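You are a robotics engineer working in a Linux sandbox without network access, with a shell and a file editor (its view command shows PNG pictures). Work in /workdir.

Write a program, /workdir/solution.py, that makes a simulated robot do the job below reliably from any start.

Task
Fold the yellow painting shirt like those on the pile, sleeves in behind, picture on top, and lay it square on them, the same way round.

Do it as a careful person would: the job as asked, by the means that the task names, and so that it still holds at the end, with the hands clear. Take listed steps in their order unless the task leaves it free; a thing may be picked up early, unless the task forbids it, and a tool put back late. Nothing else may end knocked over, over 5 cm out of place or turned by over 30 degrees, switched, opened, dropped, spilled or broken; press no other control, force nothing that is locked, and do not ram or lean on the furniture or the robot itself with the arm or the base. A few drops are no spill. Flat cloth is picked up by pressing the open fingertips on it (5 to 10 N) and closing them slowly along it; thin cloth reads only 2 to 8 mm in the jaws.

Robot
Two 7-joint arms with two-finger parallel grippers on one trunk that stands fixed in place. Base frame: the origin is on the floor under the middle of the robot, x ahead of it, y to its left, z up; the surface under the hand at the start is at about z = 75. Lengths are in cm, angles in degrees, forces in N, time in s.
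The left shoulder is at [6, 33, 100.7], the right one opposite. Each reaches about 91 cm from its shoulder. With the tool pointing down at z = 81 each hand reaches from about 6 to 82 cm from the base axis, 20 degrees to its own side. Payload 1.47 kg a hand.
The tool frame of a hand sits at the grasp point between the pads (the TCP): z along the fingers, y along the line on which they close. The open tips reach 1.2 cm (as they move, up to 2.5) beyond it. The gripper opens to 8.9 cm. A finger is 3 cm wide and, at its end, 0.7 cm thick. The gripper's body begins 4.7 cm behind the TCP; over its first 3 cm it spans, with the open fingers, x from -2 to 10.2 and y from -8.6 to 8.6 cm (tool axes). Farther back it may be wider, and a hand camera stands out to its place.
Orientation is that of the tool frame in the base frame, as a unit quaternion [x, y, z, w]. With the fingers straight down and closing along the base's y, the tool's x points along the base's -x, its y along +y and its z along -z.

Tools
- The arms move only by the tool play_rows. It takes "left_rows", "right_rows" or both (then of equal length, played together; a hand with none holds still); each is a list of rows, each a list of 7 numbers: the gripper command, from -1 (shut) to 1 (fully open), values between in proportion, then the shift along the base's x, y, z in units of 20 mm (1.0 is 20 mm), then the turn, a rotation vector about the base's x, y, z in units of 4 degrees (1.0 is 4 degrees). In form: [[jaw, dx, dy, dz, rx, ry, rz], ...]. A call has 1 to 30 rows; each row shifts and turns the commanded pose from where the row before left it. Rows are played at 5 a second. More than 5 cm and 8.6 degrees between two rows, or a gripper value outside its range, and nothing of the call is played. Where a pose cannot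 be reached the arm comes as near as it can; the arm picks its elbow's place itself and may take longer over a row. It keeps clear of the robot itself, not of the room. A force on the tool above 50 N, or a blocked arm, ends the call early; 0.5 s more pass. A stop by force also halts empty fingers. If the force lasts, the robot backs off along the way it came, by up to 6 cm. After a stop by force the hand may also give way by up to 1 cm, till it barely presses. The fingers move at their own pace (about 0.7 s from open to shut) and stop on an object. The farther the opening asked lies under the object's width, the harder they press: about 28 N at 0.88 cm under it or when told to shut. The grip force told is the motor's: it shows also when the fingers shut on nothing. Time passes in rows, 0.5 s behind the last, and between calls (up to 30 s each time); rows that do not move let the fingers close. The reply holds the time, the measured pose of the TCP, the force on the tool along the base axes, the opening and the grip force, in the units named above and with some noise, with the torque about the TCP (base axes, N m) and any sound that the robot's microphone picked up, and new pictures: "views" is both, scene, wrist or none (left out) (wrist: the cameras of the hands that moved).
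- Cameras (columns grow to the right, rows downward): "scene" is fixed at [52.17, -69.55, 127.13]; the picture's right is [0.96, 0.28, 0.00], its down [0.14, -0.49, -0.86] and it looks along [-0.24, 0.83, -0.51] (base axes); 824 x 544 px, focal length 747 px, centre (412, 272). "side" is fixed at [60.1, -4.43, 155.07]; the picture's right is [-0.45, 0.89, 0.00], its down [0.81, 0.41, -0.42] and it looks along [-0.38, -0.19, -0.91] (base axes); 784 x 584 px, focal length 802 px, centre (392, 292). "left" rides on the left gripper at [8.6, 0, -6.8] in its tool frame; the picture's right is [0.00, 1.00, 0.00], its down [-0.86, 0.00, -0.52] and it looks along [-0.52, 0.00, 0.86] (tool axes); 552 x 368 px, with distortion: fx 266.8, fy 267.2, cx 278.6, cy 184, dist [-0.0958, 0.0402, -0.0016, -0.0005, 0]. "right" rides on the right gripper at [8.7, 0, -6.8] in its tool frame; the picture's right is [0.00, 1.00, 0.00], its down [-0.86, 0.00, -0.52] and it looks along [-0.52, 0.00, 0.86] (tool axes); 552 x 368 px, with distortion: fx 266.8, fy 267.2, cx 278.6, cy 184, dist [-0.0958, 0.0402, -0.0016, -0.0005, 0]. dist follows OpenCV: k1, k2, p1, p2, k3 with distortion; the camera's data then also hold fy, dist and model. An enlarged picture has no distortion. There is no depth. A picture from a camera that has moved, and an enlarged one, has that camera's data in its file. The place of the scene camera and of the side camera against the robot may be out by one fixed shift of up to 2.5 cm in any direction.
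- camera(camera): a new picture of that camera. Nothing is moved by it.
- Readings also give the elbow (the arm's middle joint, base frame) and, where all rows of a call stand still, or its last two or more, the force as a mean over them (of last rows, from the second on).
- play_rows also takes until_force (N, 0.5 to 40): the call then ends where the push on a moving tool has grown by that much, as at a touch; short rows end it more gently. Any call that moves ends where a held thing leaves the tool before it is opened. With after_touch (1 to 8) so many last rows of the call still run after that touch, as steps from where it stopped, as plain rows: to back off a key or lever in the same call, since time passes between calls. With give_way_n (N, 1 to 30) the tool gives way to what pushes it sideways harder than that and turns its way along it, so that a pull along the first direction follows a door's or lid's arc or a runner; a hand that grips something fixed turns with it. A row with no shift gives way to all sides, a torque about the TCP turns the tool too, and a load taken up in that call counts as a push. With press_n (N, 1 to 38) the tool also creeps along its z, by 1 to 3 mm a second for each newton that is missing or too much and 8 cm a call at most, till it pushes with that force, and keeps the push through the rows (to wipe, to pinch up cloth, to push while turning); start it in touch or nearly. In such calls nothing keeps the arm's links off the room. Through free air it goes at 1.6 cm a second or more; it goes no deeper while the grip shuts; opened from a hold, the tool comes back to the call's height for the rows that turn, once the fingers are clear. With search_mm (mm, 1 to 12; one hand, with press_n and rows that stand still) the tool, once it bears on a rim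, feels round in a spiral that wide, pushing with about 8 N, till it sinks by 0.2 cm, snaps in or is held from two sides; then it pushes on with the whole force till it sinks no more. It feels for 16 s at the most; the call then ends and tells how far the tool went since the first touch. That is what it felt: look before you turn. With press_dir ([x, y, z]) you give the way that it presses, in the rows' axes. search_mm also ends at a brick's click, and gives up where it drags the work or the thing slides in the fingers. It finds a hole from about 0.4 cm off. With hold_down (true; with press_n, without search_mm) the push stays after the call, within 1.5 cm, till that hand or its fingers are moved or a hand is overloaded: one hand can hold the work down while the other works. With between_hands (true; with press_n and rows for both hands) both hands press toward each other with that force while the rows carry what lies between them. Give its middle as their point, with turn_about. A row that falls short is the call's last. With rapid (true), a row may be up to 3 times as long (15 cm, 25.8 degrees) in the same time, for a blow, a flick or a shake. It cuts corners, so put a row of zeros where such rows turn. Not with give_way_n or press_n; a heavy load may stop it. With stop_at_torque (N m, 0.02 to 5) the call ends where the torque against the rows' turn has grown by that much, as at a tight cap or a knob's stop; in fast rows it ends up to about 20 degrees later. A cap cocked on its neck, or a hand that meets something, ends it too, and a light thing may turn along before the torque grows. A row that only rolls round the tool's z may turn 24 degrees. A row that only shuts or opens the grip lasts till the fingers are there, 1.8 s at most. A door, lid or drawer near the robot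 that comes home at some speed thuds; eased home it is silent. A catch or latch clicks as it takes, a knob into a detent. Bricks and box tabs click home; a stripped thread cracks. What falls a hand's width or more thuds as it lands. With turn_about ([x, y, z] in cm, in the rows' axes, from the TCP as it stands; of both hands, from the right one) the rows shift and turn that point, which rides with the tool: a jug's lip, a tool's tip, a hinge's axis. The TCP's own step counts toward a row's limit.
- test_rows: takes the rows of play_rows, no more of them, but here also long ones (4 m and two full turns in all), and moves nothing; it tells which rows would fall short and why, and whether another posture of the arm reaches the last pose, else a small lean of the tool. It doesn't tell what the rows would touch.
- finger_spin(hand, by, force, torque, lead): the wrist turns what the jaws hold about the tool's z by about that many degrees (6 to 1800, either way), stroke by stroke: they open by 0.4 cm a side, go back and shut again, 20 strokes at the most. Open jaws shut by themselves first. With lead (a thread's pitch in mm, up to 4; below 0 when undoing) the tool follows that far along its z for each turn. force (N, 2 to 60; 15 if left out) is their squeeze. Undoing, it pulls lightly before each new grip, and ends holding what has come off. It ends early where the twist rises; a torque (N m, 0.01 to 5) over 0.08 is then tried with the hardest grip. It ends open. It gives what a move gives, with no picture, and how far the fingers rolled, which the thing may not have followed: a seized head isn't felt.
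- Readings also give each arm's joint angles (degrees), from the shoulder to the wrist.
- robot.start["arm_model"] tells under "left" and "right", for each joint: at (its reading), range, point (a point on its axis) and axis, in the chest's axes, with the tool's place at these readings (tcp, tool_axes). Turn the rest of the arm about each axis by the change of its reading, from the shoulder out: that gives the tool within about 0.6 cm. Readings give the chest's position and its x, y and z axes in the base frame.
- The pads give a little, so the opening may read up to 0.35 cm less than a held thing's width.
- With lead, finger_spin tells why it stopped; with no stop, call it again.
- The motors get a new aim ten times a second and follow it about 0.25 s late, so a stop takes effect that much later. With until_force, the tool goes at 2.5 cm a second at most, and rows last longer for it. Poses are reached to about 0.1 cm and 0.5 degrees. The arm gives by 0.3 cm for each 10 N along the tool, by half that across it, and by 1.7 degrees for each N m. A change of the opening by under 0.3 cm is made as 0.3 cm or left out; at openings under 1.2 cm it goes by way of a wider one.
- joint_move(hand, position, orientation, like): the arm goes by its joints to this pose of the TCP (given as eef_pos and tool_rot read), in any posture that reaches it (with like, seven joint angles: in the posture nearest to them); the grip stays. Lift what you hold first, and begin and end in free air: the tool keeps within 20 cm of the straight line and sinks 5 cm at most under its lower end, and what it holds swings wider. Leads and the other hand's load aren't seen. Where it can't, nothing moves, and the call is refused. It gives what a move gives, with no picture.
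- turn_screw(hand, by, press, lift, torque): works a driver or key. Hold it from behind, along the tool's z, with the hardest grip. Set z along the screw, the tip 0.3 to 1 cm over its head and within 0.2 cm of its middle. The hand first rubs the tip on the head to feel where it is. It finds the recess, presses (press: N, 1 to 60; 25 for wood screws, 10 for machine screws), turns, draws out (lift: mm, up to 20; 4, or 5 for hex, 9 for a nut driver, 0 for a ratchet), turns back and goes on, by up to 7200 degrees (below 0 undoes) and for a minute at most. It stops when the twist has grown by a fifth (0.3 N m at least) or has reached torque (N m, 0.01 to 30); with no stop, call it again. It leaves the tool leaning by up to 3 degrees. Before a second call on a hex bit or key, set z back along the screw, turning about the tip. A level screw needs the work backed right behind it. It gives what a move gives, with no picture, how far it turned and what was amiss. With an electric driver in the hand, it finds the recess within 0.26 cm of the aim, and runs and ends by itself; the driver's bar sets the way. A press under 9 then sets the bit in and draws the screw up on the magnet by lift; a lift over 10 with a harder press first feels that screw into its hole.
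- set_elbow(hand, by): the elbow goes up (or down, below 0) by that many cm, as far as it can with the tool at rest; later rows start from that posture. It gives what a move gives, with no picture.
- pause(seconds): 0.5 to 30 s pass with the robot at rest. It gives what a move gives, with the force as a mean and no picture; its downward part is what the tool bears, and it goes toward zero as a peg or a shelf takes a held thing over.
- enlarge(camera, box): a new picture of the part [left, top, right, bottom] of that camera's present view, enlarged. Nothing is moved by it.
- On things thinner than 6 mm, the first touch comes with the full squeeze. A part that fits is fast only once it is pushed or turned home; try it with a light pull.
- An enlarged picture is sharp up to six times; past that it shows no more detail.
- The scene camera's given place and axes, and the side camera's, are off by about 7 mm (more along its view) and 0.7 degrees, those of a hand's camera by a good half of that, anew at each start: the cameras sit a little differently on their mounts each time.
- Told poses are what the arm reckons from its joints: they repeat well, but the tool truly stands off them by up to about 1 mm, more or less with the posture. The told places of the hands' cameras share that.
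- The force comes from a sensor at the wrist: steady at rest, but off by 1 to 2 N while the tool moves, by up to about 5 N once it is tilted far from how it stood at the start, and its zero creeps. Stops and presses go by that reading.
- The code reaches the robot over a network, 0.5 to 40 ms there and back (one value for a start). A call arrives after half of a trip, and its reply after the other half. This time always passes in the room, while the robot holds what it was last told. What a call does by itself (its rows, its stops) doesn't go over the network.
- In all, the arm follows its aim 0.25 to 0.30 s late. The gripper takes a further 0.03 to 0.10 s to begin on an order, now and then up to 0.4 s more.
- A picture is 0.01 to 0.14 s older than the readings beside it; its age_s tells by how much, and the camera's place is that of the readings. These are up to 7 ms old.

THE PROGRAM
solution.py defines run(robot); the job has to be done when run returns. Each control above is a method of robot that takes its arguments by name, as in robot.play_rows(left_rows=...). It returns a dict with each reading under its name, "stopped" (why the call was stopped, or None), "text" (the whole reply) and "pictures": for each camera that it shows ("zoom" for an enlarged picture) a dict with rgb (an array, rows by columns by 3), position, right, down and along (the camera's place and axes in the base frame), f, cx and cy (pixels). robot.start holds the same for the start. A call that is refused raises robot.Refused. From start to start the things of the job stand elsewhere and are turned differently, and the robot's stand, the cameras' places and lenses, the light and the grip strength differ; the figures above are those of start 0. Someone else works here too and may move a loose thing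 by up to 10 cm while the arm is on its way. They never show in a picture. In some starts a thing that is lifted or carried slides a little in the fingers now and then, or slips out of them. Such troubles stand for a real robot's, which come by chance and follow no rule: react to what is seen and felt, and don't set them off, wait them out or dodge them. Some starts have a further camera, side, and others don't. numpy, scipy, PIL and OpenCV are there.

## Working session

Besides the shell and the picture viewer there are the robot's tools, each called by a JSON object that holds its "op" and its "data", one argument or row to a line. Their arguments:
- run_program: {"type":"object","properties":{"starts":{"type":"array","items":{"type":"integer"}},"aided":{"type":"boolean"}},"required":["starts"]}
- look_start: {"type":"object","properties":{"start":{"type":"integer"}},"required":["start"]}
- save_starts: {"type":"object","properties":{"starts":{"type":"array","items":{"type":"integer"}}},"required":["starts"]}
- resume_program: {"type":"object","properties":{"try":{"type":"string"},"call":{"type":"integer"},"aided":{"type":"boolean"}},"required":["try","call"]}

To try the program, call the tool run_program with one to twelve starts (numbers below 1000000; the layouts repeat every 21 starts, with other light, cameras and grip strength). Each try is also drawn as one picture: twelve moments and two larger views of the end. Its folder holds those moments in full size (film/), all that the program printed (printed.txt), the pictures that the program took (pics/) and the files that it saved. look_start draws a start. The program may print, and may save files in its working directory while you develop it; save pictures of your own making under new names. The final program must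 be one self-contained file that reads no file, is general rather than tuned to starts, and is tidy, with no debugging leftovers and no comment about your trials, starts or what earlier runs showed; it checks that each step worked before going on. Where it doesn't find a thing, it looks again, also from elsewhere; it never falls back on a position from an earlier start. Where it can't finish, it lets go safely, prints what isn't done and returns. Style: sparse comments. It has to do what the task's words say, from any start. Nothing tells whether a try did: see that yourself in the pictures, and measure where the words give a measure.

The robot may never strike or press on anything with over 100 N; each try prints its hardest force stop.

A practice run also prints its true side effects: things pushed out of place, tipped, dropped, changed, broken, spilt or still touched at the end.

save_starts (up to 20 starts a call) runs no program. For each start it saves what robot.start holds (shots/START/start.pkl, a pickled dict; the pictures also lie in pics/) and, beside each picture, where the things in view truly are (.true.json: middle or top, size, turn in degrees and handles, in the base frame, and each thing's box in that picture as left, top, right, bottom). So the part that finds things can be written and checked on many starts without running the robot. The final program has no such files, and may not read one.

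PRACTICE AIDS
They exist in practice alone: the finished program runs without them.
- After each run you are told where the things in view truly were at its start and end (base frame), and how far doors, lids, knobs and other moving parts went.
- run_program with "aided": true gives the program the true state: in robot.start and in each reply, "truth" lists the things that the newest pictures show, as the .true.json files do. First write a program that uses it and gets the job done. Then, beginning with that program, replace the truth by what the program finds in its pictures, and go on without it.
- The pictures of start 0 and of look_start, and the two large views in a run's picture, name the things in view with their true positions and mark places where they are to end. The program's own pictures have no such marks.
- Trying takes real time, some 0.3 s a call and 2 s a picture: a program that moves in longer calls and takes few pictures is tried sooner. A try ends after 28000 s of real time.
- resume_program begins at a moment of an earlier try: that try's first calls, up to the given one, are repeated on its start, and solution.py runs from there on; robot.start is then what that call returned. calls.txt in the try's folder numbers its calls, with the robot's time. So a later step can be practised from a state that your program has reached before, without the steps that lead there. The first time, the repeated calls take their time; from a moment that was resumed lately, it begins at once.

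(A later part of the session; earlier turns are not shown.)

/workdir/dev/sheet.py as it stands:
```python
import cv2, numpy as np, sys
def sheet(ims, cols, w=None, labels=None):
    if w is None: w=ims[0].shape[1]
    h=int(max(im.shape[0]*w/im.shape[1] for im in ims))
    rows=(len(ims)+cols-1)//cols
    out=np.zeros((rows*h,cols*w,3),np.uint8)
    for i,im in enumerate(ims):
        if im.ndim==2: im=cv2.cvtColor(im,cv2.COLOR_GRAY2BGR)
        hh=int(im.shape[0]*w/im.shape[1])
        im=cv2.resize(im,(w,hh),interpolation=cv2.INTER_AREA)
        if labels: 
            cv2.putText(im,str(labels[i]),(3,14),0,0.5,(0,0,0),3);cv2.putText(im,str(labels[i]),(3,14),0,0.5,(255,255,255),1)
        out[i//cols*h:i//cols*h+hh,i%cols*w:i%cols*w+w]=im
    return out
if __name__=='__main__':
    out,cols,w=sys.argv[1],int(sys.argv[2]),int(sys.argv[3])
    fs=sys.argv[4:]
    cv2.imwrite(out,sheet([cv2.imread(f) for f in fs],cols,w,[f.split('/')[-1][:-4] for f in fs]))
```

View /workdir/pics/all_scene.png

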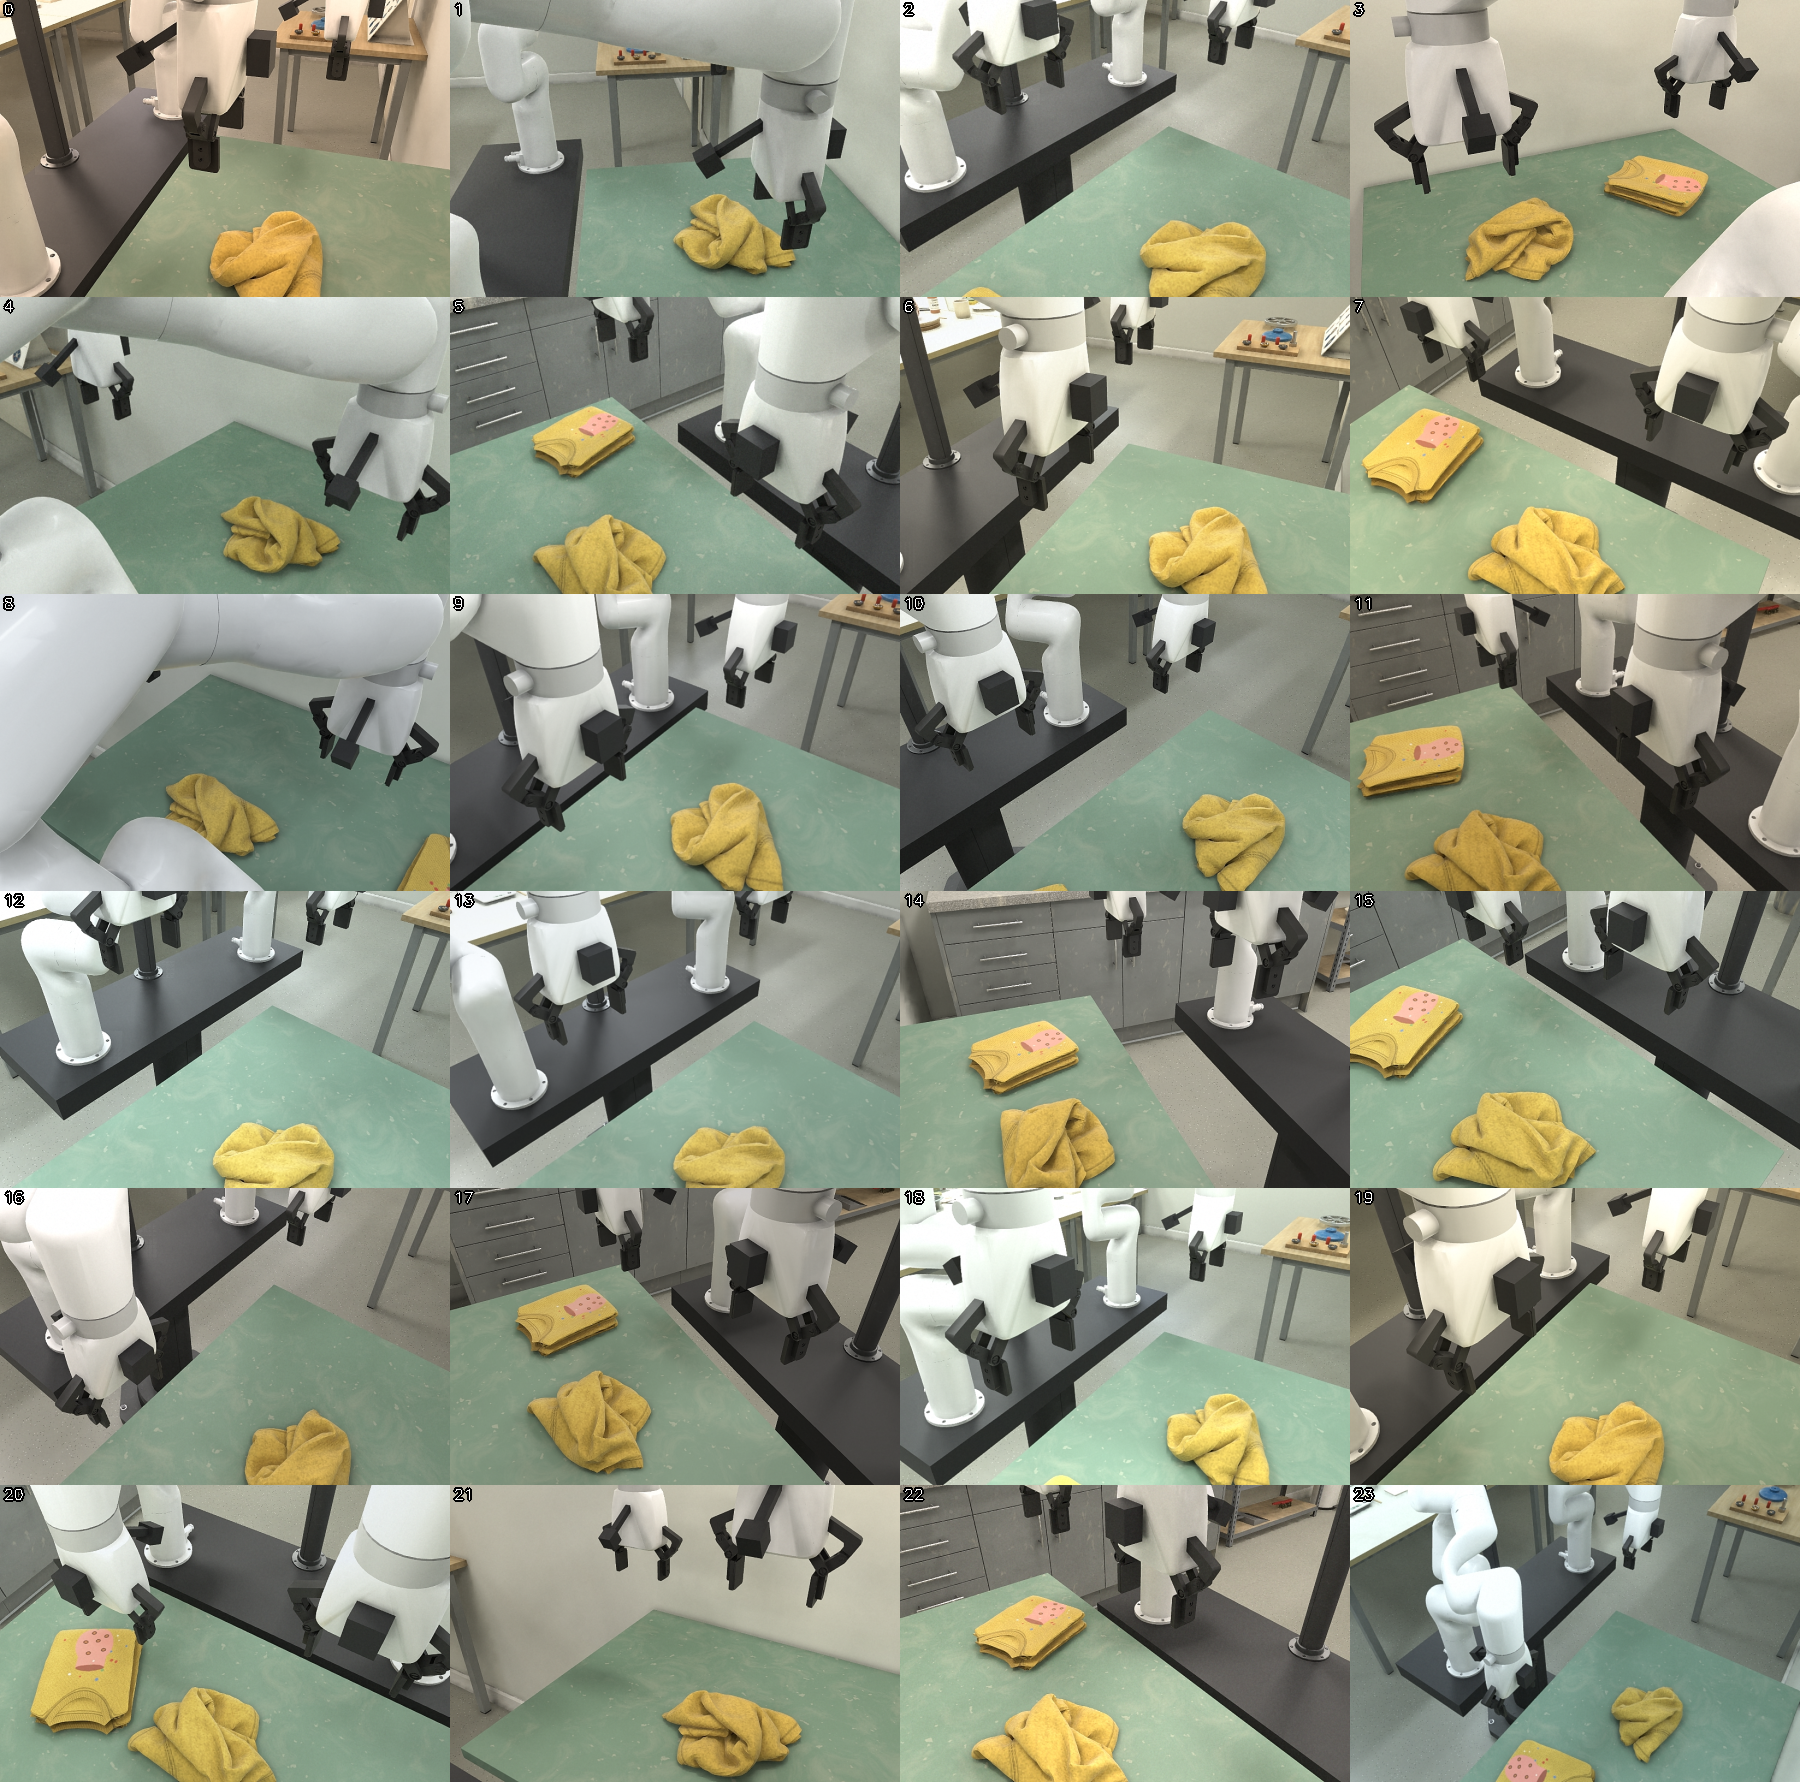

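View /workdir/pics/all_right.png

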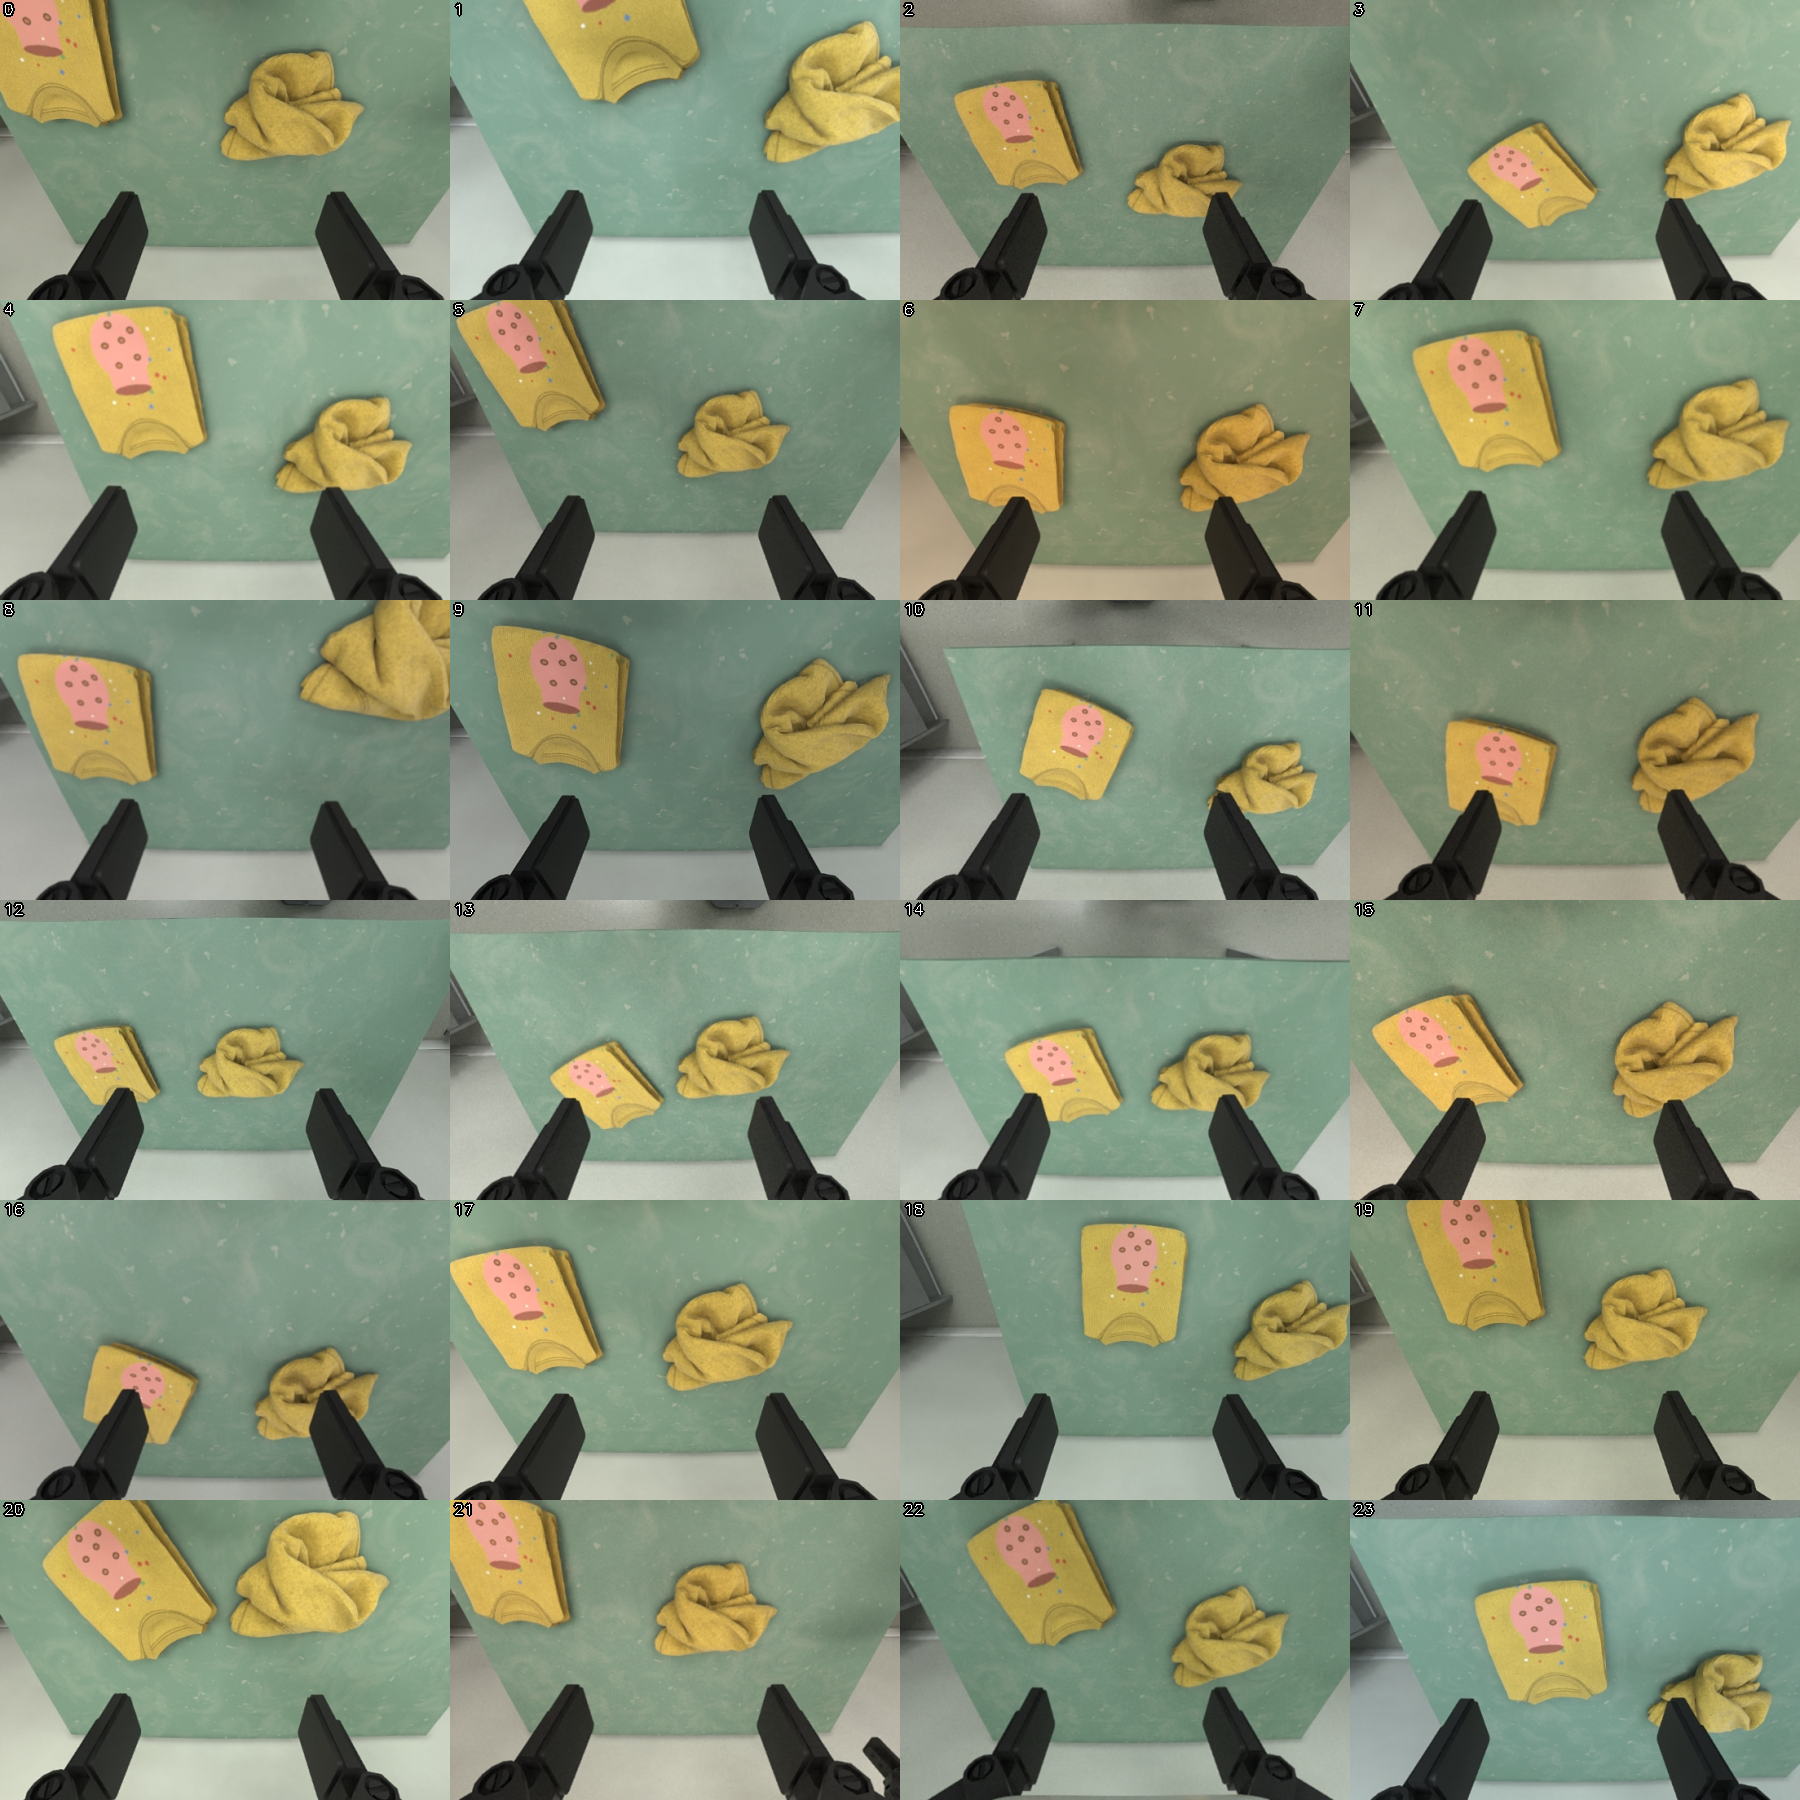

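```bash
cd /workdir; cat > dev/lib.py <<'E'
import time, pickle, os
import numpy as np, cv2
from scipy.spatial.transform import Rotation as Rot
np.set_printoptions(precision=2, suppress=True, linewidth=160)
TABLE=75.0
HANDS=('left','right')
def unit(v):
    v=np.asarray(v,float); return v/np.linalg.norm(v)
def frame(z,y):
    z=unit(z); y=np.asarray(y,float); y=unit(y-z*(y@z))
    return Rot.from_matrix(np.c_[np.cross(y,z),y,z])
def down(yaw=0,pitch=0,roll=0):
    # pitch>0: tips point back toward the camera side; roll>0: tips swing to the tool's +y
    return Rot.from_euler('z',yaw,degrees=True)*Rot.from_euler('x',roll,degrees=True)*Rot.from_euler('y',180+pitch,degrees=True)
def jaw(w): return float(np.clip(w/8.9*2-1,-1,1))
class Bot:
    def __init__(s,robot):
        s.r=robot; s.s=robot.start; s.n=0
        s.g={h:(-1.0 if s.s[h+'_gripper_force']>5 else jaw(s.s[h+'_gripper_width'])) for h in HANDS}
        s.t0=time.time()
    def pos(s,h): return np.array(s.s[h+'_eef_pos'],float)
    def rot(s,h): return Rot.from_quat(s.s[h+'_tool_rot'])
    def log(s,tag,hands=HANDS):
        d=s.s
        print(f"[{tag}] t={d['clock']:.1f} real={time.time()-s.t0:.0f} stop={d['stopped']}", *[f"| {h[0]} p={s.pos(h)} F={np.array(d[h+'_force'])} w={d[h+'_gripper_width']} gf={d[h+'_gripper_force']}" for h in hands],flush=True)
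    def play(s,rows,**kw):
        n=len(next(iter(rows.values())))
        for i in range(0,n,30):
            s.s=s.r.play_rows(**{h+'_rows':[[float(x) for x in r] for r in rs[i:i+30]] for h,rs in rows.items()},**kw)
            for h,rs in rows.items(): s.g[h]=rs[min(n,i+30)-1][0]
            if s.s['stopped']: break
        return s.s
    def path(s,ways,step=4.0,turn=8.0,**kw):
        # ways: list of dict hand->(pos,rot,jaw)
        hands=[h for h in HANDS if any(h in w for w in ways)]
        cur={h:(s.pos(h),s.rot(h),s.g[h]) for h in hands}
        rows={h:[] for h in hands}
        for w in ways:
            tgt={}
            for h in hands:
                t=list(w.get(h,()))+[None]*3
                tgt[h]=(cur[h][0] if t[0] is None else np.asarray(t[0],float),cur[h][1] if t[1] is None else t[1],cur[h][2] if t[2] is None else t[2])
            st=w.get('step',step)
            d={h:(tgt[h][0]-cur[h][0],(tgt[h][1]*cur[h][1].inv()).as_rotvec(degrees=True)) for h in hands}
            n=w.get('n') or int(max(1,*[np.ceil(max(np.linalg.norm(a)/st,np.linalg.norm(b)/turn)) for a,b in d.values()]))
            for h in hands:
                for i in range(n):
                    g=cur[h][2]+(tgt[h][2]-cur[h][2])*(i+1)/n
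                    rows[h].append([np.clip(g,-1,1),*(d[h][0]/n/2),*(d[h][1]/n/4)])
            cur=tgt
        return s.play(rows,**kw)
    def go(s,step=4.0,kw={},**w): return s.path([w],step=step,**kw)
    def shot(s,cam,name,box=None):
        d=s.r.camera(camera=cam) if box is None else s.r.enlarge(camera=cam,box=[int(b) for b in box])
        p=d['pictures'][cam if box is None else 'zoom']
        pickle.dump({'pic':p,'truth':d.get('truth'),'state':{k:v for k,v in s.s.items() if k not in('pictures','text')}},open(name+'.pkl','wb'))
        cv2.imwrite(name+'.jpg',p['rgb'][...,::-1],[1,93])
        return p,d.get('truth')
def project(p,X):
    X=np.asarray(X,float)-p['position']
    z=X@p['along']; x=X@p['right']/z; y=X@p['down']/z
    if 'dist' in p:
        k1,k2,p1,p2,k3=p['dist']; r=x*x+y*y; k=1+r*(k1+r*(k2+r*k3))
        x,y=x*k+2*p1*x*y+p2*(r+2*x*x),y*k+p1*(r+2*y*y)+2*p2*x*y
    return np.stack([p['cx']+p['f']*x,p['cy']+p.get('fy',p['f'])*y],-1)
def rays(p,uv):
    uv=np.asarray(uv,float)
    xy=(uv-[p['cx'],p['cy']])/[p['f'],p.get('fy',p['f'])]
    if 'dist' in p:
        xy=cv2.undistortPoints(xy.reshape(-1,1,2),np.eye(3),np.asarray(p['dist'],float)).reshape(uv.shape)
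    return xy[...,:1]*p['right']+xy[...,1:]*p['down']+p['along']
def onplane(p,uv,z):
    d=rays(p,uv); return p['position']+d*((z-p['position'][2])/d[...,2:])
CAMP=np.array([8.65,0,-6.8]); CAMTILT=31.08
def campose(eye,look,right):
    # tool pose that puts the hand camera at eye, looking at look
    C=frame(np.asarray(look,float)-eye,right)
    R=C*Rot.from_euler('y',CAMTILT,degrees=True)
    return np.asarray(eye,float)-R.apply(CAMP),R
def thing(truth,name):
    t=truth['things'] if isinstance(truth,dict) else truth
    return [x for x in t if x['name'].startswith(name)]
E
cat > dev/e1.py <<'E'
def run(robot):
    print(os.getcwd(), os.listdir('.'), os.path.exists('/workdir/dev'))
    b=Bot(robot)
    tr=robot.start['truth']; print(tr)
    sh=np.array(thing(tr,'yellow')[0]['centre']); pl=np.array(thing(tr,'folded')[0]['centre'])
    p,R=campose(pl+[0,0,40],pl,[0,1,0])
    b.go(right=(p,R)); b.log('over pile')
    b.shot('right','pile'); b.log('pic')
    b.shot('right','pile_z',[176,84,376,284]); b.log('zoom')
    p,R=campose(sh+[0,0,40],sh,[0,1,0])
    b.go(left=(p,R)); b.log('over shirt')
    b.shot('left','shirt_z',[176,84,376,284]); b.log('zoom')
    b.go(left=(sh+[0,0,12],down(),jaw(5))); b.log('above')
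    b.go(left=(sh+[0,0,1.5],down()),step=1.5); b.log('down')
    b.go(left=(None,None,-1),n=6); b.log('shut')
    print(b.s['text'])
    b.go(left=([50,0,135],None),step=3); b.log('lift')
    p,R=campose([50,-55,125],[50,0,108],[1,0,0])
    b.go(right=(p,R)); b.log('look')
    print(b.s['text'])
    _,t=b.shot('right','hang'); print(t)
    b.shot('side','hang_side');b.shot('scene','hang_scene')
    b.log('end')
E
cat dev/lib.py dev/e1.py > solution.py
```

```text
(no output)
```

{"op": "run_program", "data": {
  "starts": [7],
  "aided": true
}}

```text
start 7: the program ran to its end; ended at 19 s after 13 calls; force stops 0; side effects: smock is still touched; picture: runs/004_start7/film.png
truly, at the start (base frame, cm): yellow painting shirt middle [51.5, 2.8, 77.6], its own corners (two of the hem, then the upper outer ends) [[53.2, 2.1, 75.1], [50.0, 7.9, 75.1], [47.9, 11.6, 75.5], [57.9, -4.8, 75.1]], the middle of its top edge [51.8, 14.3, 75.1], 24% lying open; folded painting shirt middle [45.2, -34.8, 78.1], turned -83.0 degrees; folded painting shirt middle [46.4, -33.9, 76.0], turned -85.0 degrees
truly, at the end (base frame, cm): yellow painting shirt middle [51.1, 0.3, 110.0], its own corners (two of the hem, then the upper outer ends) [[53.0, -3.4, 94.2], [54.0, 0.4, 94.2], [46.7, 2.6, 105.8], [58.7, -2.2, 107.1]], the middle of its top edge [50.6, 7.4, 106.8], 13% lying open; folded painting shirt middle [45.2, -34.8, 78.1], turned -83.0 degrees; folded painting shirt middle [46.4, -33.9, 76.0], turned -85.0 degrees
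rce: 20.8
left_joint angles: [48.0, 28.6, -15.5, 110.4, 10.6, 41.7, -153.9]
left_elbow: [19.41, 20.21, 123.99]
right_eef_pos: [49.09, -34.8, 107.8]
right_tool_rot: [0.002, 0.963, 0.0, -0.269]
right_force: [-0.2, 0.6, 0.6]
right_mean force: [-0.3, 0.58, 0.58]
right_ft_torque: [-0.07, -0.07, 0.05]
right_gripper_width: 8.89
right_gripper_force: 0.1
right_joint angles: [132.7, -37.3, -107.1, 70.8, -24.4, 124.8, -158.1]
right_elbow: [22.62, -43.5, 123.1]
left joints allow a turn about the tool's z of: [60.0, -360.0]
chest position: [-0.04, -0.01, 100.7]
chest axes: [[1.0, 0.0, 0.0001], [0.0, 1.0, 0.0], [-0.0001, 0.0, 1.0]]
[lift] t=15.3 real=77 stop=None | l p=[ 50.1    0.77 120.86] F=[-0.5  0.1 -0.4] w=0.7 gf=19.9 | r p=[ 49.1  -34.82 107.8 ] F=[-0.5  0.6  0.6] w=8.89 gf=0.0
[look] t=18.6 real=98 stop=None | l p=[ 50.06   0.76 120.87] F=[-0.2  0.3 -0.3] w=0.7 gf=19.8 | r p=[ 49.97 -46.24 118.28] F=[0.1 1.8 0.6] w=8.89 gf=0.0
clock: 18.6
left_eef_pos: [50.06, 0.76, 120.87]
left_tool_rot: [0.001, 1.0, 0.001, 0.003]
left_force: [-0.2, 0.3, -0.3]
left_ft_torque: [-0.03, -0.01, -0.02]
left_gripper_width: 0.7
left_gripper_force: 19.8
left_joint angles: [38.8, 38.2, -11.1, 19.4, 7.8, 122.4, -145.9]
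left_elbow: [23.88, 19.9, 120.49]
right_eef_pos: [49.97, -46.24, 118.28]
right_tool_rot: [0.436, 0.439, 0.558, -0.553]
right_force: [0.1, 1.8, 0.6]
right_ft_torque: [-0.01, 0.01, 0.02]
right_gripper_width: 8.89
right_gripper_force: 0.0
right_joint angles: [93.4, -43.6, -119.4, 89.4, 57.7, 112.3, -106.0]
right_elbow: [11.91, -54.8, 120.09]
right joints allow a turn about the tool's z of: [280.0, -120.0]
chest position: [-0.03, -0.0, 100.7]
chest axes: [[1.0, -0.0001, 0.0001], [0.0001, 1.0, -0.0001], [-0.0001, 0.0001, 1.0]]
[{'name': 'yellow painting shirt', 'centre': [51.1, 0.3, 110.0], 'corners': [[45.9, 6.1, 110.0], [43.8, -5.4, 96.9], [59.2, -5.5, 108.4], [58.3, 4.1, 113.9]], 'top_z': 121.0, 'own_corners': [[53.1, -3.3, 94.2], [54.1, 0.6, 94.2], [46.6, 2.6, 105.8], [58.8, -2.3, 107.2]], 'lies_open': 0.13, 'neck': [50.6, 7.4, 106.9]}, {'name': 'folded painting shirt', 'centre': [45.2, -34.8, 78.1], 'size': [18.9, 22.9, 2.1], 'yaw': -83.0, 'tilt': 0, 'foot_top_z': [77.1, 79.2]}, {'name': 'folded painting shirt', 'centre': [46.4, -33.9, 76.0], 'size': [18.9, 22.9, 2.1], 'yaw': -85.0, 'tilt': 0, 'foot_top_z': [74.8, 77.2]}]
[end] t=18.6 real=102 stop=None | l p=[ 50.06   0.76 120.87] F=[-0.2  0.3 -0.3] w=0.7 gf=19.8 | r p=[ 49.97 -46.24 118.28] F=[0.1 1.8 0.6] w=8.89 gf=0.0
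```

```bash
cd /workdir; ls -R runs/004_start7 | head -60; head -c 2500 runs/004_start7/printed.txt; cat runs/004_start7/calls.txt
```

```text
runs/004_start7:
calls.txt
film
film.png
hang.jpg
hang.pkl
hang_scene.jpg
hang_scene.pkl
hang_side.jpg
hang_side.pkl
pics
pile.jpg
pile.pkl
pile_z.jpg
pile_z.pkl
printed.txt
shirt_z.jpg
shirt_z.pkl
solution.py

runs/004_start7/film:
00_0s.png
01_0s.png
02_6s.png
03_6s.png
04_11s.png
05_11s.png
06_19s.png
07_19s.png
08_19s.png
09_19s.png
10_19s.png
11_19s.png

runs/004_start7/pics:
000_left.json
000_left.png
000_right.json
000_right.png
000_scene.json
000_scene.png
000_side.json
000_side.png
002_right.json
002_right.png
003_zoom.json
003_zoom.png
005_zoom.json
005_zoom.png
014_right.json
014_right.png
015_side.json
015_side.png
016_scene.json
016_scene.png
/workdir/runs/004_start7 ['.link', 'solution.py', 'printed.txt', 'pics'] True
[{'name': 'yellow painting shirt', 'centre': [51.5, 2.8, 77.6], 'corners': [[40.4, 6.7, 75.5], [45.0, -4.9, 78.1], [61.2, -6.6, 75.7], [55.2, 13.6, 75.8]], 'top_z': 82.3, 'own_corners': [[53.2, 2.1, 75.1], [50.0, 7.9, 75.1], [47.9, 11.6, 75.5], [57.9, -4.8, 75.1]], 'lies_open': 0.24, 'neck': [51.8, 14.3, 75.1]}, {'name': 'folded painting shirt', 'centre': [45.2, -34.8, 78.1], 'size': [18.9, 22.9, 2.1], 'yaw': -83.0, 'tilt': 0, 'foot_top_z': [77.1, 79.2]}, {'name': 'folded painting shirt', 'centre': [46.4, -33.9, 76.0], 'size': [18.9, 22.9, 2.1], 'yaw': -85.0, 'tilt': 0, 'foot_top_z': [74.8, 77.2]}]
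[over pile] t=1.7 real=1 stop=None | l p=[ 41.84  19.75 107.03] F=[0.3 0.  0. ] w=8.89 gf=0.1 | r p=[ 49.16 -34.81 107.85] F=[-0.3  1.5  0.3] w=8.89 gf=0.1
[pic] t=1.7 real=2 stop=None | l p=[ 41.84  19.75 107.03] F=[0.3 0.  0. ] w=8.89 gf=0.1 | r p=[ 49.16 -34.81 107.85] F=[-0.3  1.5  0.3] w=8.89 gf=0.1
[zoom] t=1.7 real=3 stop=None | l p=[ 41.84  19.75 107.03] F=[0.3 0.  0. ] w=8.89 gf=0.1 | r p=[ 49.16 -34.81 107.85] F=[-0.3  1.5  0.3] w=8.89 gf=0.1
[over shirt] t=4.3 real=5 stop=None | l p=[ 52.81   6.02 107.16] F=[0.  0.  0.1] w=8.89 gf=0.0 | r p=[ 49.1  -34.82 107.78] F=[-0.1  0.6  0.5] w=8.89 gf=0.0
[zoom] t=4.3 real=5 stop=None | l p=[ 52.81   6.02 107.16] F=[0.  0.  0.1] w=8.89 gf=0.0 | r p=[ 49.1  -34.82 107.78] F=[-0.1  0.6  0.5] w=8.89 gf=0.0
[above] t=6.0 real=7 stop=None | l p=[51.58  2.83 89.78] F=[ 0.3 -0.5  0.3] w=4.95 gf=0.1 | r p=[ 49.09 -34.81 107.8 ] F=[-0.3  0.5  0.6] w=8.89 gf=0.0
[down] t=8.1 real=16 stop=None | l p=[51.51  2.86 79.12] F=[-0.9  0.1  5. ] w=4.95 gf=0.5 | r p=[ 49.08 -34.8  107.8 ] F=[-0.3  0.6  0.6] w=8.89 gf=0.0
[shut] t=11.4 real=49 stop=None | l p=[51.62  2.76 79.31] F=[-0.1 -0.1  6.7] w=0.7 gf=20.8 | r p=[ 49.09 -34.8  107.8 ] F=[-0.2  0.6  0.6] w=8.89 gf=0.1
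clock: 11.4
left_eef_pos: [51.62, 2.76, 79.31]
left_tool_rot: [0.004, 1.0, -0.001, 0.006]
left_force: [-0.1, -0.1, 6.7]
left_mean force: [-0.31, 0.7, 6.46]
left_ft_torque: [0.01, 0.02, -0.01]
left_gripper_width: 0.7
left_gripper_force: 20.8
left_joint angles: [48.0, 28.6, -15.5, 110.4, 10.6, 41.7, -153.9]
left_elbow: [19.41, 20.21, 123.99]
right_eef_pos: [49.09, -34.8, 107.8]
right_tool_rot: [0.002, 0.963, 0.0, -0.269]
right_force: [-0.2, 0.6, 0.6]
right_mean force: [-0.3, 0.58, 0.58]
right_ft_torque: [-0.07, -0.07, 0.05]
right_gripper_width: 8.89
right_gripper_force: 0.1
right_joint ang1 1.7 s play_rows
2 1.7 s camera
3 1.7 s enlarge
4 4.3 s play_rows
5 4.3 s enlarge
6 6.0 s play_rows
7 8.1 s play_rows
8 11.4 s play_rows
9 15.3 s play_rows
10 18.6 s play_rows
11 18.7 s camera
12 18.7 s camera
13 18.7 s camera
```

View /workdir/runs/004_start7/film.png

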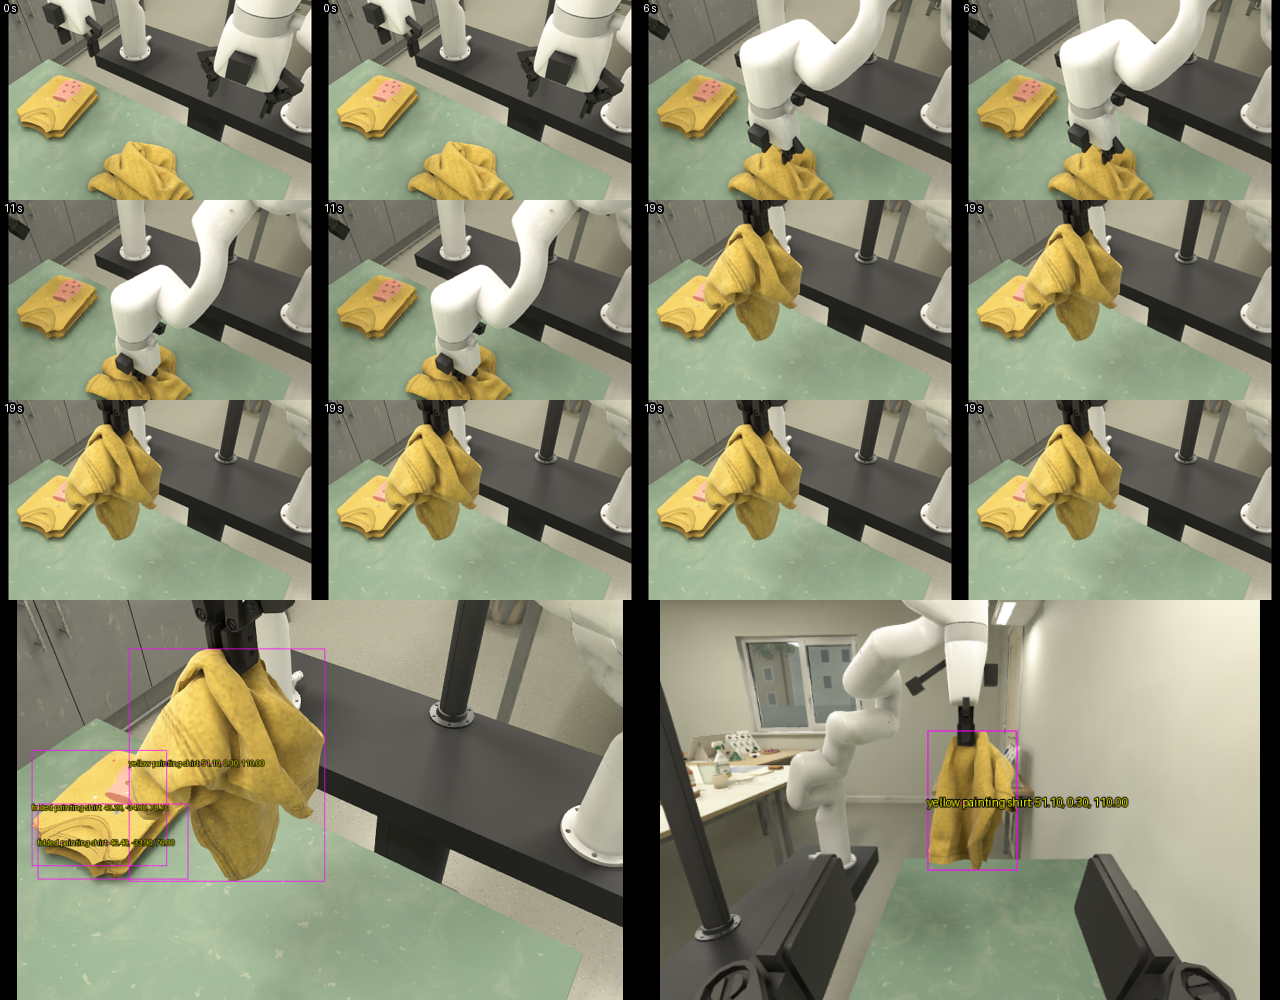

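View /workdir/runs/004_start7/pile_z.jpg

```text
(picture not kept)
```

View /workdir/runs/004_start7/shirt_z.jpg

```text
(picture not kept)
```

```bash
cd /workdir; cat > dev/kin.py <<'E'
import sys; sys.path.insert(0,'/workdir/dev')
from lib import *
D=pickle.load(open('/workdir/shots/0/start.pkl','rb'))
class Kin:
    def __init__(s,h):
        m=D['arm_model'][h]; s.at=np.array(m['at']); s.pt=np.array(m['point'])+[0,0,100.7]; s.ax=np.array([unit(a) for a in m['axis']])
        s.tcp=np.array(m['tcp'])+[0,0,100.7]; s.R=Rot.from_matrix(np.array(m['tool_axes']).T).as_matrix(); s.lim=np.array(m['range'])
    def fk(s,q):
        R=np.eye(3); t=np.zeros(3); P=[];A=[]
        for i in range(7):
            P.append(R@s.pt[i]+t);A.append(R@s.ax[i])
            Ri=cv2.Rodrigues(s.ax[i]*np.radians(q[i]-s.at[i]))[0]
            t=t+R@(s.pt[i]-Ri@s.pt[i]); R=R@Ri
        return R@s.tcp+t,R@s.R,np.array(P),np.array(A)
    def ik(s,q,p,R,it=30):
        q=np.array(q,float);R=R.as_matrix()
        for _ in range(it):
            x,Q,P,A=s.fk(q)
            e=np.r_[p-x,20*cv2.Rodrigues(R@Q.T)[0].ravel()]
            if np.linalg.norm(e)<.05:break
            J=np.r_[np.cross(A,x-P).T,20*A.T]
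            dq=np.degrees(J.T@np.linalg.solve(J@J.T+2*np.eye(6),e))
            dq*=min(1,10/np.abs(dq).max())
            q=np.clip(q+dq,s.lim[:,0]+3,s.lim[:,1]-3)
        return q,np.linalg.norm(e)
    def line(s,q,p,R,n=15):
        x,Q,_,_=s.fk(q);Q=Rot.from_matrix(Q);rv=(R*Q.inv()).as_rotvec();w=0
        for i in range(1,n+1):
            q,e=s.ik(q,x+(p-x)*i/n,Rot.from_rotvec(rv*i/n)*Q); w=max(w,e)
        return q,e,w
K={h:Kin(h) for h in HANDS}
if __name__=='__main__':
    k=K['right']
    for yaw,pitch in[(0,0),(0,-30),(30,-45),(45,-60),(60,-60),(90,-60),(60,-90),(90,-90),(0,31)]:
        print('yaw',yaw,'pitch',pitch)
        for x,y in[(25,-10),(35,0),(45,0),(55,0),(65,0),(75,0),(50,20),(60,20),(60,35),(70,20),(50,-20),(65,-20),(80,-20)]:
            ok=[z for z in range(77,175,5) if k.line(k.at,np.array([x,y,z]),down(yaw,pitch),6)[1]<.3]
            print('   ',(x,y),(ok[0],ok[-1],len(ok)) if ok else None,end='')
        print()
E
python3 dev/kin.py; python3 -c "
import sys; sys.path.insert(0,'dev')
from lib import *
print(down(0,-60).as_matrix(), down(0,0,20).as_matrix())"
```

```text
yaw 0 pitch 0
    (25, -10) (77, 137, 13)    (35, 0) (77, 127, 11)    (45, 0) (77, 122, 10)    (55, 0) (77, 112, 8)    (65, 0) (77, 97, 5)    (75, 0) None    (50, 20) (77, 97, 5)    (60, 20) None    (60, 35) None    (70, 20) None    (50, -20) (77, 122, 9)    (65, -20) (77, 112, 6)    (80, -20) None
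yaw 0 pitch -30
    (25, -10) (77, 142, 14)    (35, 0) (77, 137, 13)    (45, 0) (77, 137, 13)    (55, 0) (77, 132, 12)    (65, 0) (77, 122, 10)    (75, 0) (77, 107, 7)    (50, 20) (77, 117, 9)    (60, 20) (77, 107, 7)    (60, 35) None    (70, 20) None    (50, -20) (77, 142, 14)    (65, -20) (77, 122, 10)    (80, -20) (77, 112, 8)
yaw 30 pitch -45
    (25, -10) (77, 152, 13)    (35, 0) (77, 147, 15)    (45, 0) (77, 142, 14)    (55, 0) (77, 132, 12)    (65, 0) (77, 102, 6)    (75, 0) (77, 107, 7)    (50, 20) (77, 132, 12)    (60, 20) (77, 122, 10)    (60, 35) (87, 92, 2)    (70, 20) (77, 112, 8)    (50, -20) (87, 142, 12)    (65, -20) (82, 127, 10)    (80, -20) (77, 97, 5)
yaw 45 pitch -60
    (25, -10) (112, 157, 10)    (35, 0) (77, 152, 15)    (45, 0) (77, 147, 14)    (55, 0) (97, 142, 10)    (65, 0) (97, 132, 8)    (75, 0) (87, 112, 6)    (50, 20) (77, 127, 11)    (60, 20) (77, 117, 9)    (60, 35) (77, 112, 8)    (70, 20) (77, 117, 9)    (50, -20) (92, 142, 11)    (65, -20) (77, 92, 4)    (80, -20) None
yaw 60 pitch -60
    (25, -10) (112, 152, 9)    (35, 0) (77, 147, 14)    (45, 0) (97, 142, 10)    (55, 0) (92, 127, 8)    (65, 0) (77, 87, 3)    (75, 0) None    (50, 20) (112, 132, 5)    (60, 20) None    (60, 35) (82, 102, 5)    (70, 20) None    (50, -20) (77, 77, 1)    (65, -20) None    (80, -20) None
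yaw 90 pitch -60
    (25, -10) (77, 147, 8)    (35, 0) (82, 82, 1)    (45, 0) None    (55, 0) None    (65, 0) None    (75, 0) None    (50, 20) None    (60, 20) None    (60, 35) None    (70, 20) None    (50, -20) None    (65, -20) None    (80, -20) None
yaw 60 pitch -90
    (25, -10) (122, 167, 10)    (35, 0) (107, 162, 12)    (45, 0) (102, 157, 12)    (55, 0) (107, 147, 9)    (65, 0) (92, 122, 7)    (75, 0) (92, 97, 2)    (50, 20) (77, 142, 13)    (60, 20) None    (60, 35) (97, 122, 6)    (70, 20) None    (50, -20) (92, 92, 1)    (65, -20) (77, 82, 2)    (80, -20) None
yaw 90 pitch -90
    (25, -10) (132, 157, 6)    (35, 0) (87, 92, 2)    (45, 0) (77, 77, 1)    (55, 0) None    (65, 0) None    (75, 0) None    (50, 20) None    (60, 20) None    (60, 35) None    (70, 20) None    (50, -20) None    (65, -20) None    (80, -20) None
yaw 0 pitch 31
    (25, -10) (77, 132, 12)    (35, 0) (77, 122, 10)    (45, 0) (77, 112, 8)    (55, 0) (77, 92, 4)    (65, 0) None    (75, 0) None    (50, 20) None    (60, 20) None    (60, 35) None    (70, 20) None    (50, -20) (77, 112, 5)    (65, -20) None    (80, -20) None
[[-0.5   0.    0.87]
 [ 0.    1.    0.  ]
 [-0.87  0.   -0.5 ]] [[-1.    0.    0.  ]
 [ 0.    0.94  0.34]
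 [-0.    0.34 -0.94]]
```

```bash
cd /workdir; cat > dev/tab.py <<'E'
import sys; sys.path.insert(0,'dev')
from lib import *
from sheet import sheet
import json,glob
ims=[]
for s in range(21):
    acc=np.zeros((200,360,3),np.uint8)
    xs,ys=np.meshgrid(np.arange(200)*.5+5,np.arange(360)*.5-95,indexing='ij')
    X=np.stack([xs,ys,xs*0+75],-1)
    for ss in (s,s+21):
      if ss>39: continue
      d=pickle.load(open(f'shots/{ss}/start.pkl','rb'))
      for c in['scene','side','left','right']:
        p=d['pictures'][c]; uv=project(p,X).astype(np.float32)
        im=cv2.remap(p['rgb'],uv[...,0],uv[...,1],1)
        v=X-p['position']; ok=(v@p['along'])/np.linalg.norm(v,axis=-1)>.6
        h=cv2.cvtColor(im,cv2.COLOR_RGB2HSV)
        m=ok&(h[...,1]>50)&(h[...,2]>70)&(h[...,0]>35)
        m2=ok&(h[...,1]>120)&(h[...,2]>70)&(h[...,0]<35)&(c in HANDS)
        acc[m|m2]=im[m|m2]
    for x in range(20,101,20): acc[int((x-5)*2),::3]=255
    for y in range(-80,81,20): acc[::3,int((y+95)*2)]=255
    for y in(-33,33): cv2.circle(acc,(int((y+95)*2),2),6,(255,0,0),-1)
    ims.append(acc[::-1,::-1,::-1].copy())
cv2.imwrite('pics/tables.png',sheet(ims,4,360,list(range(21))))
E
python3 dev/tab.py
```

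```text
(no output)
```

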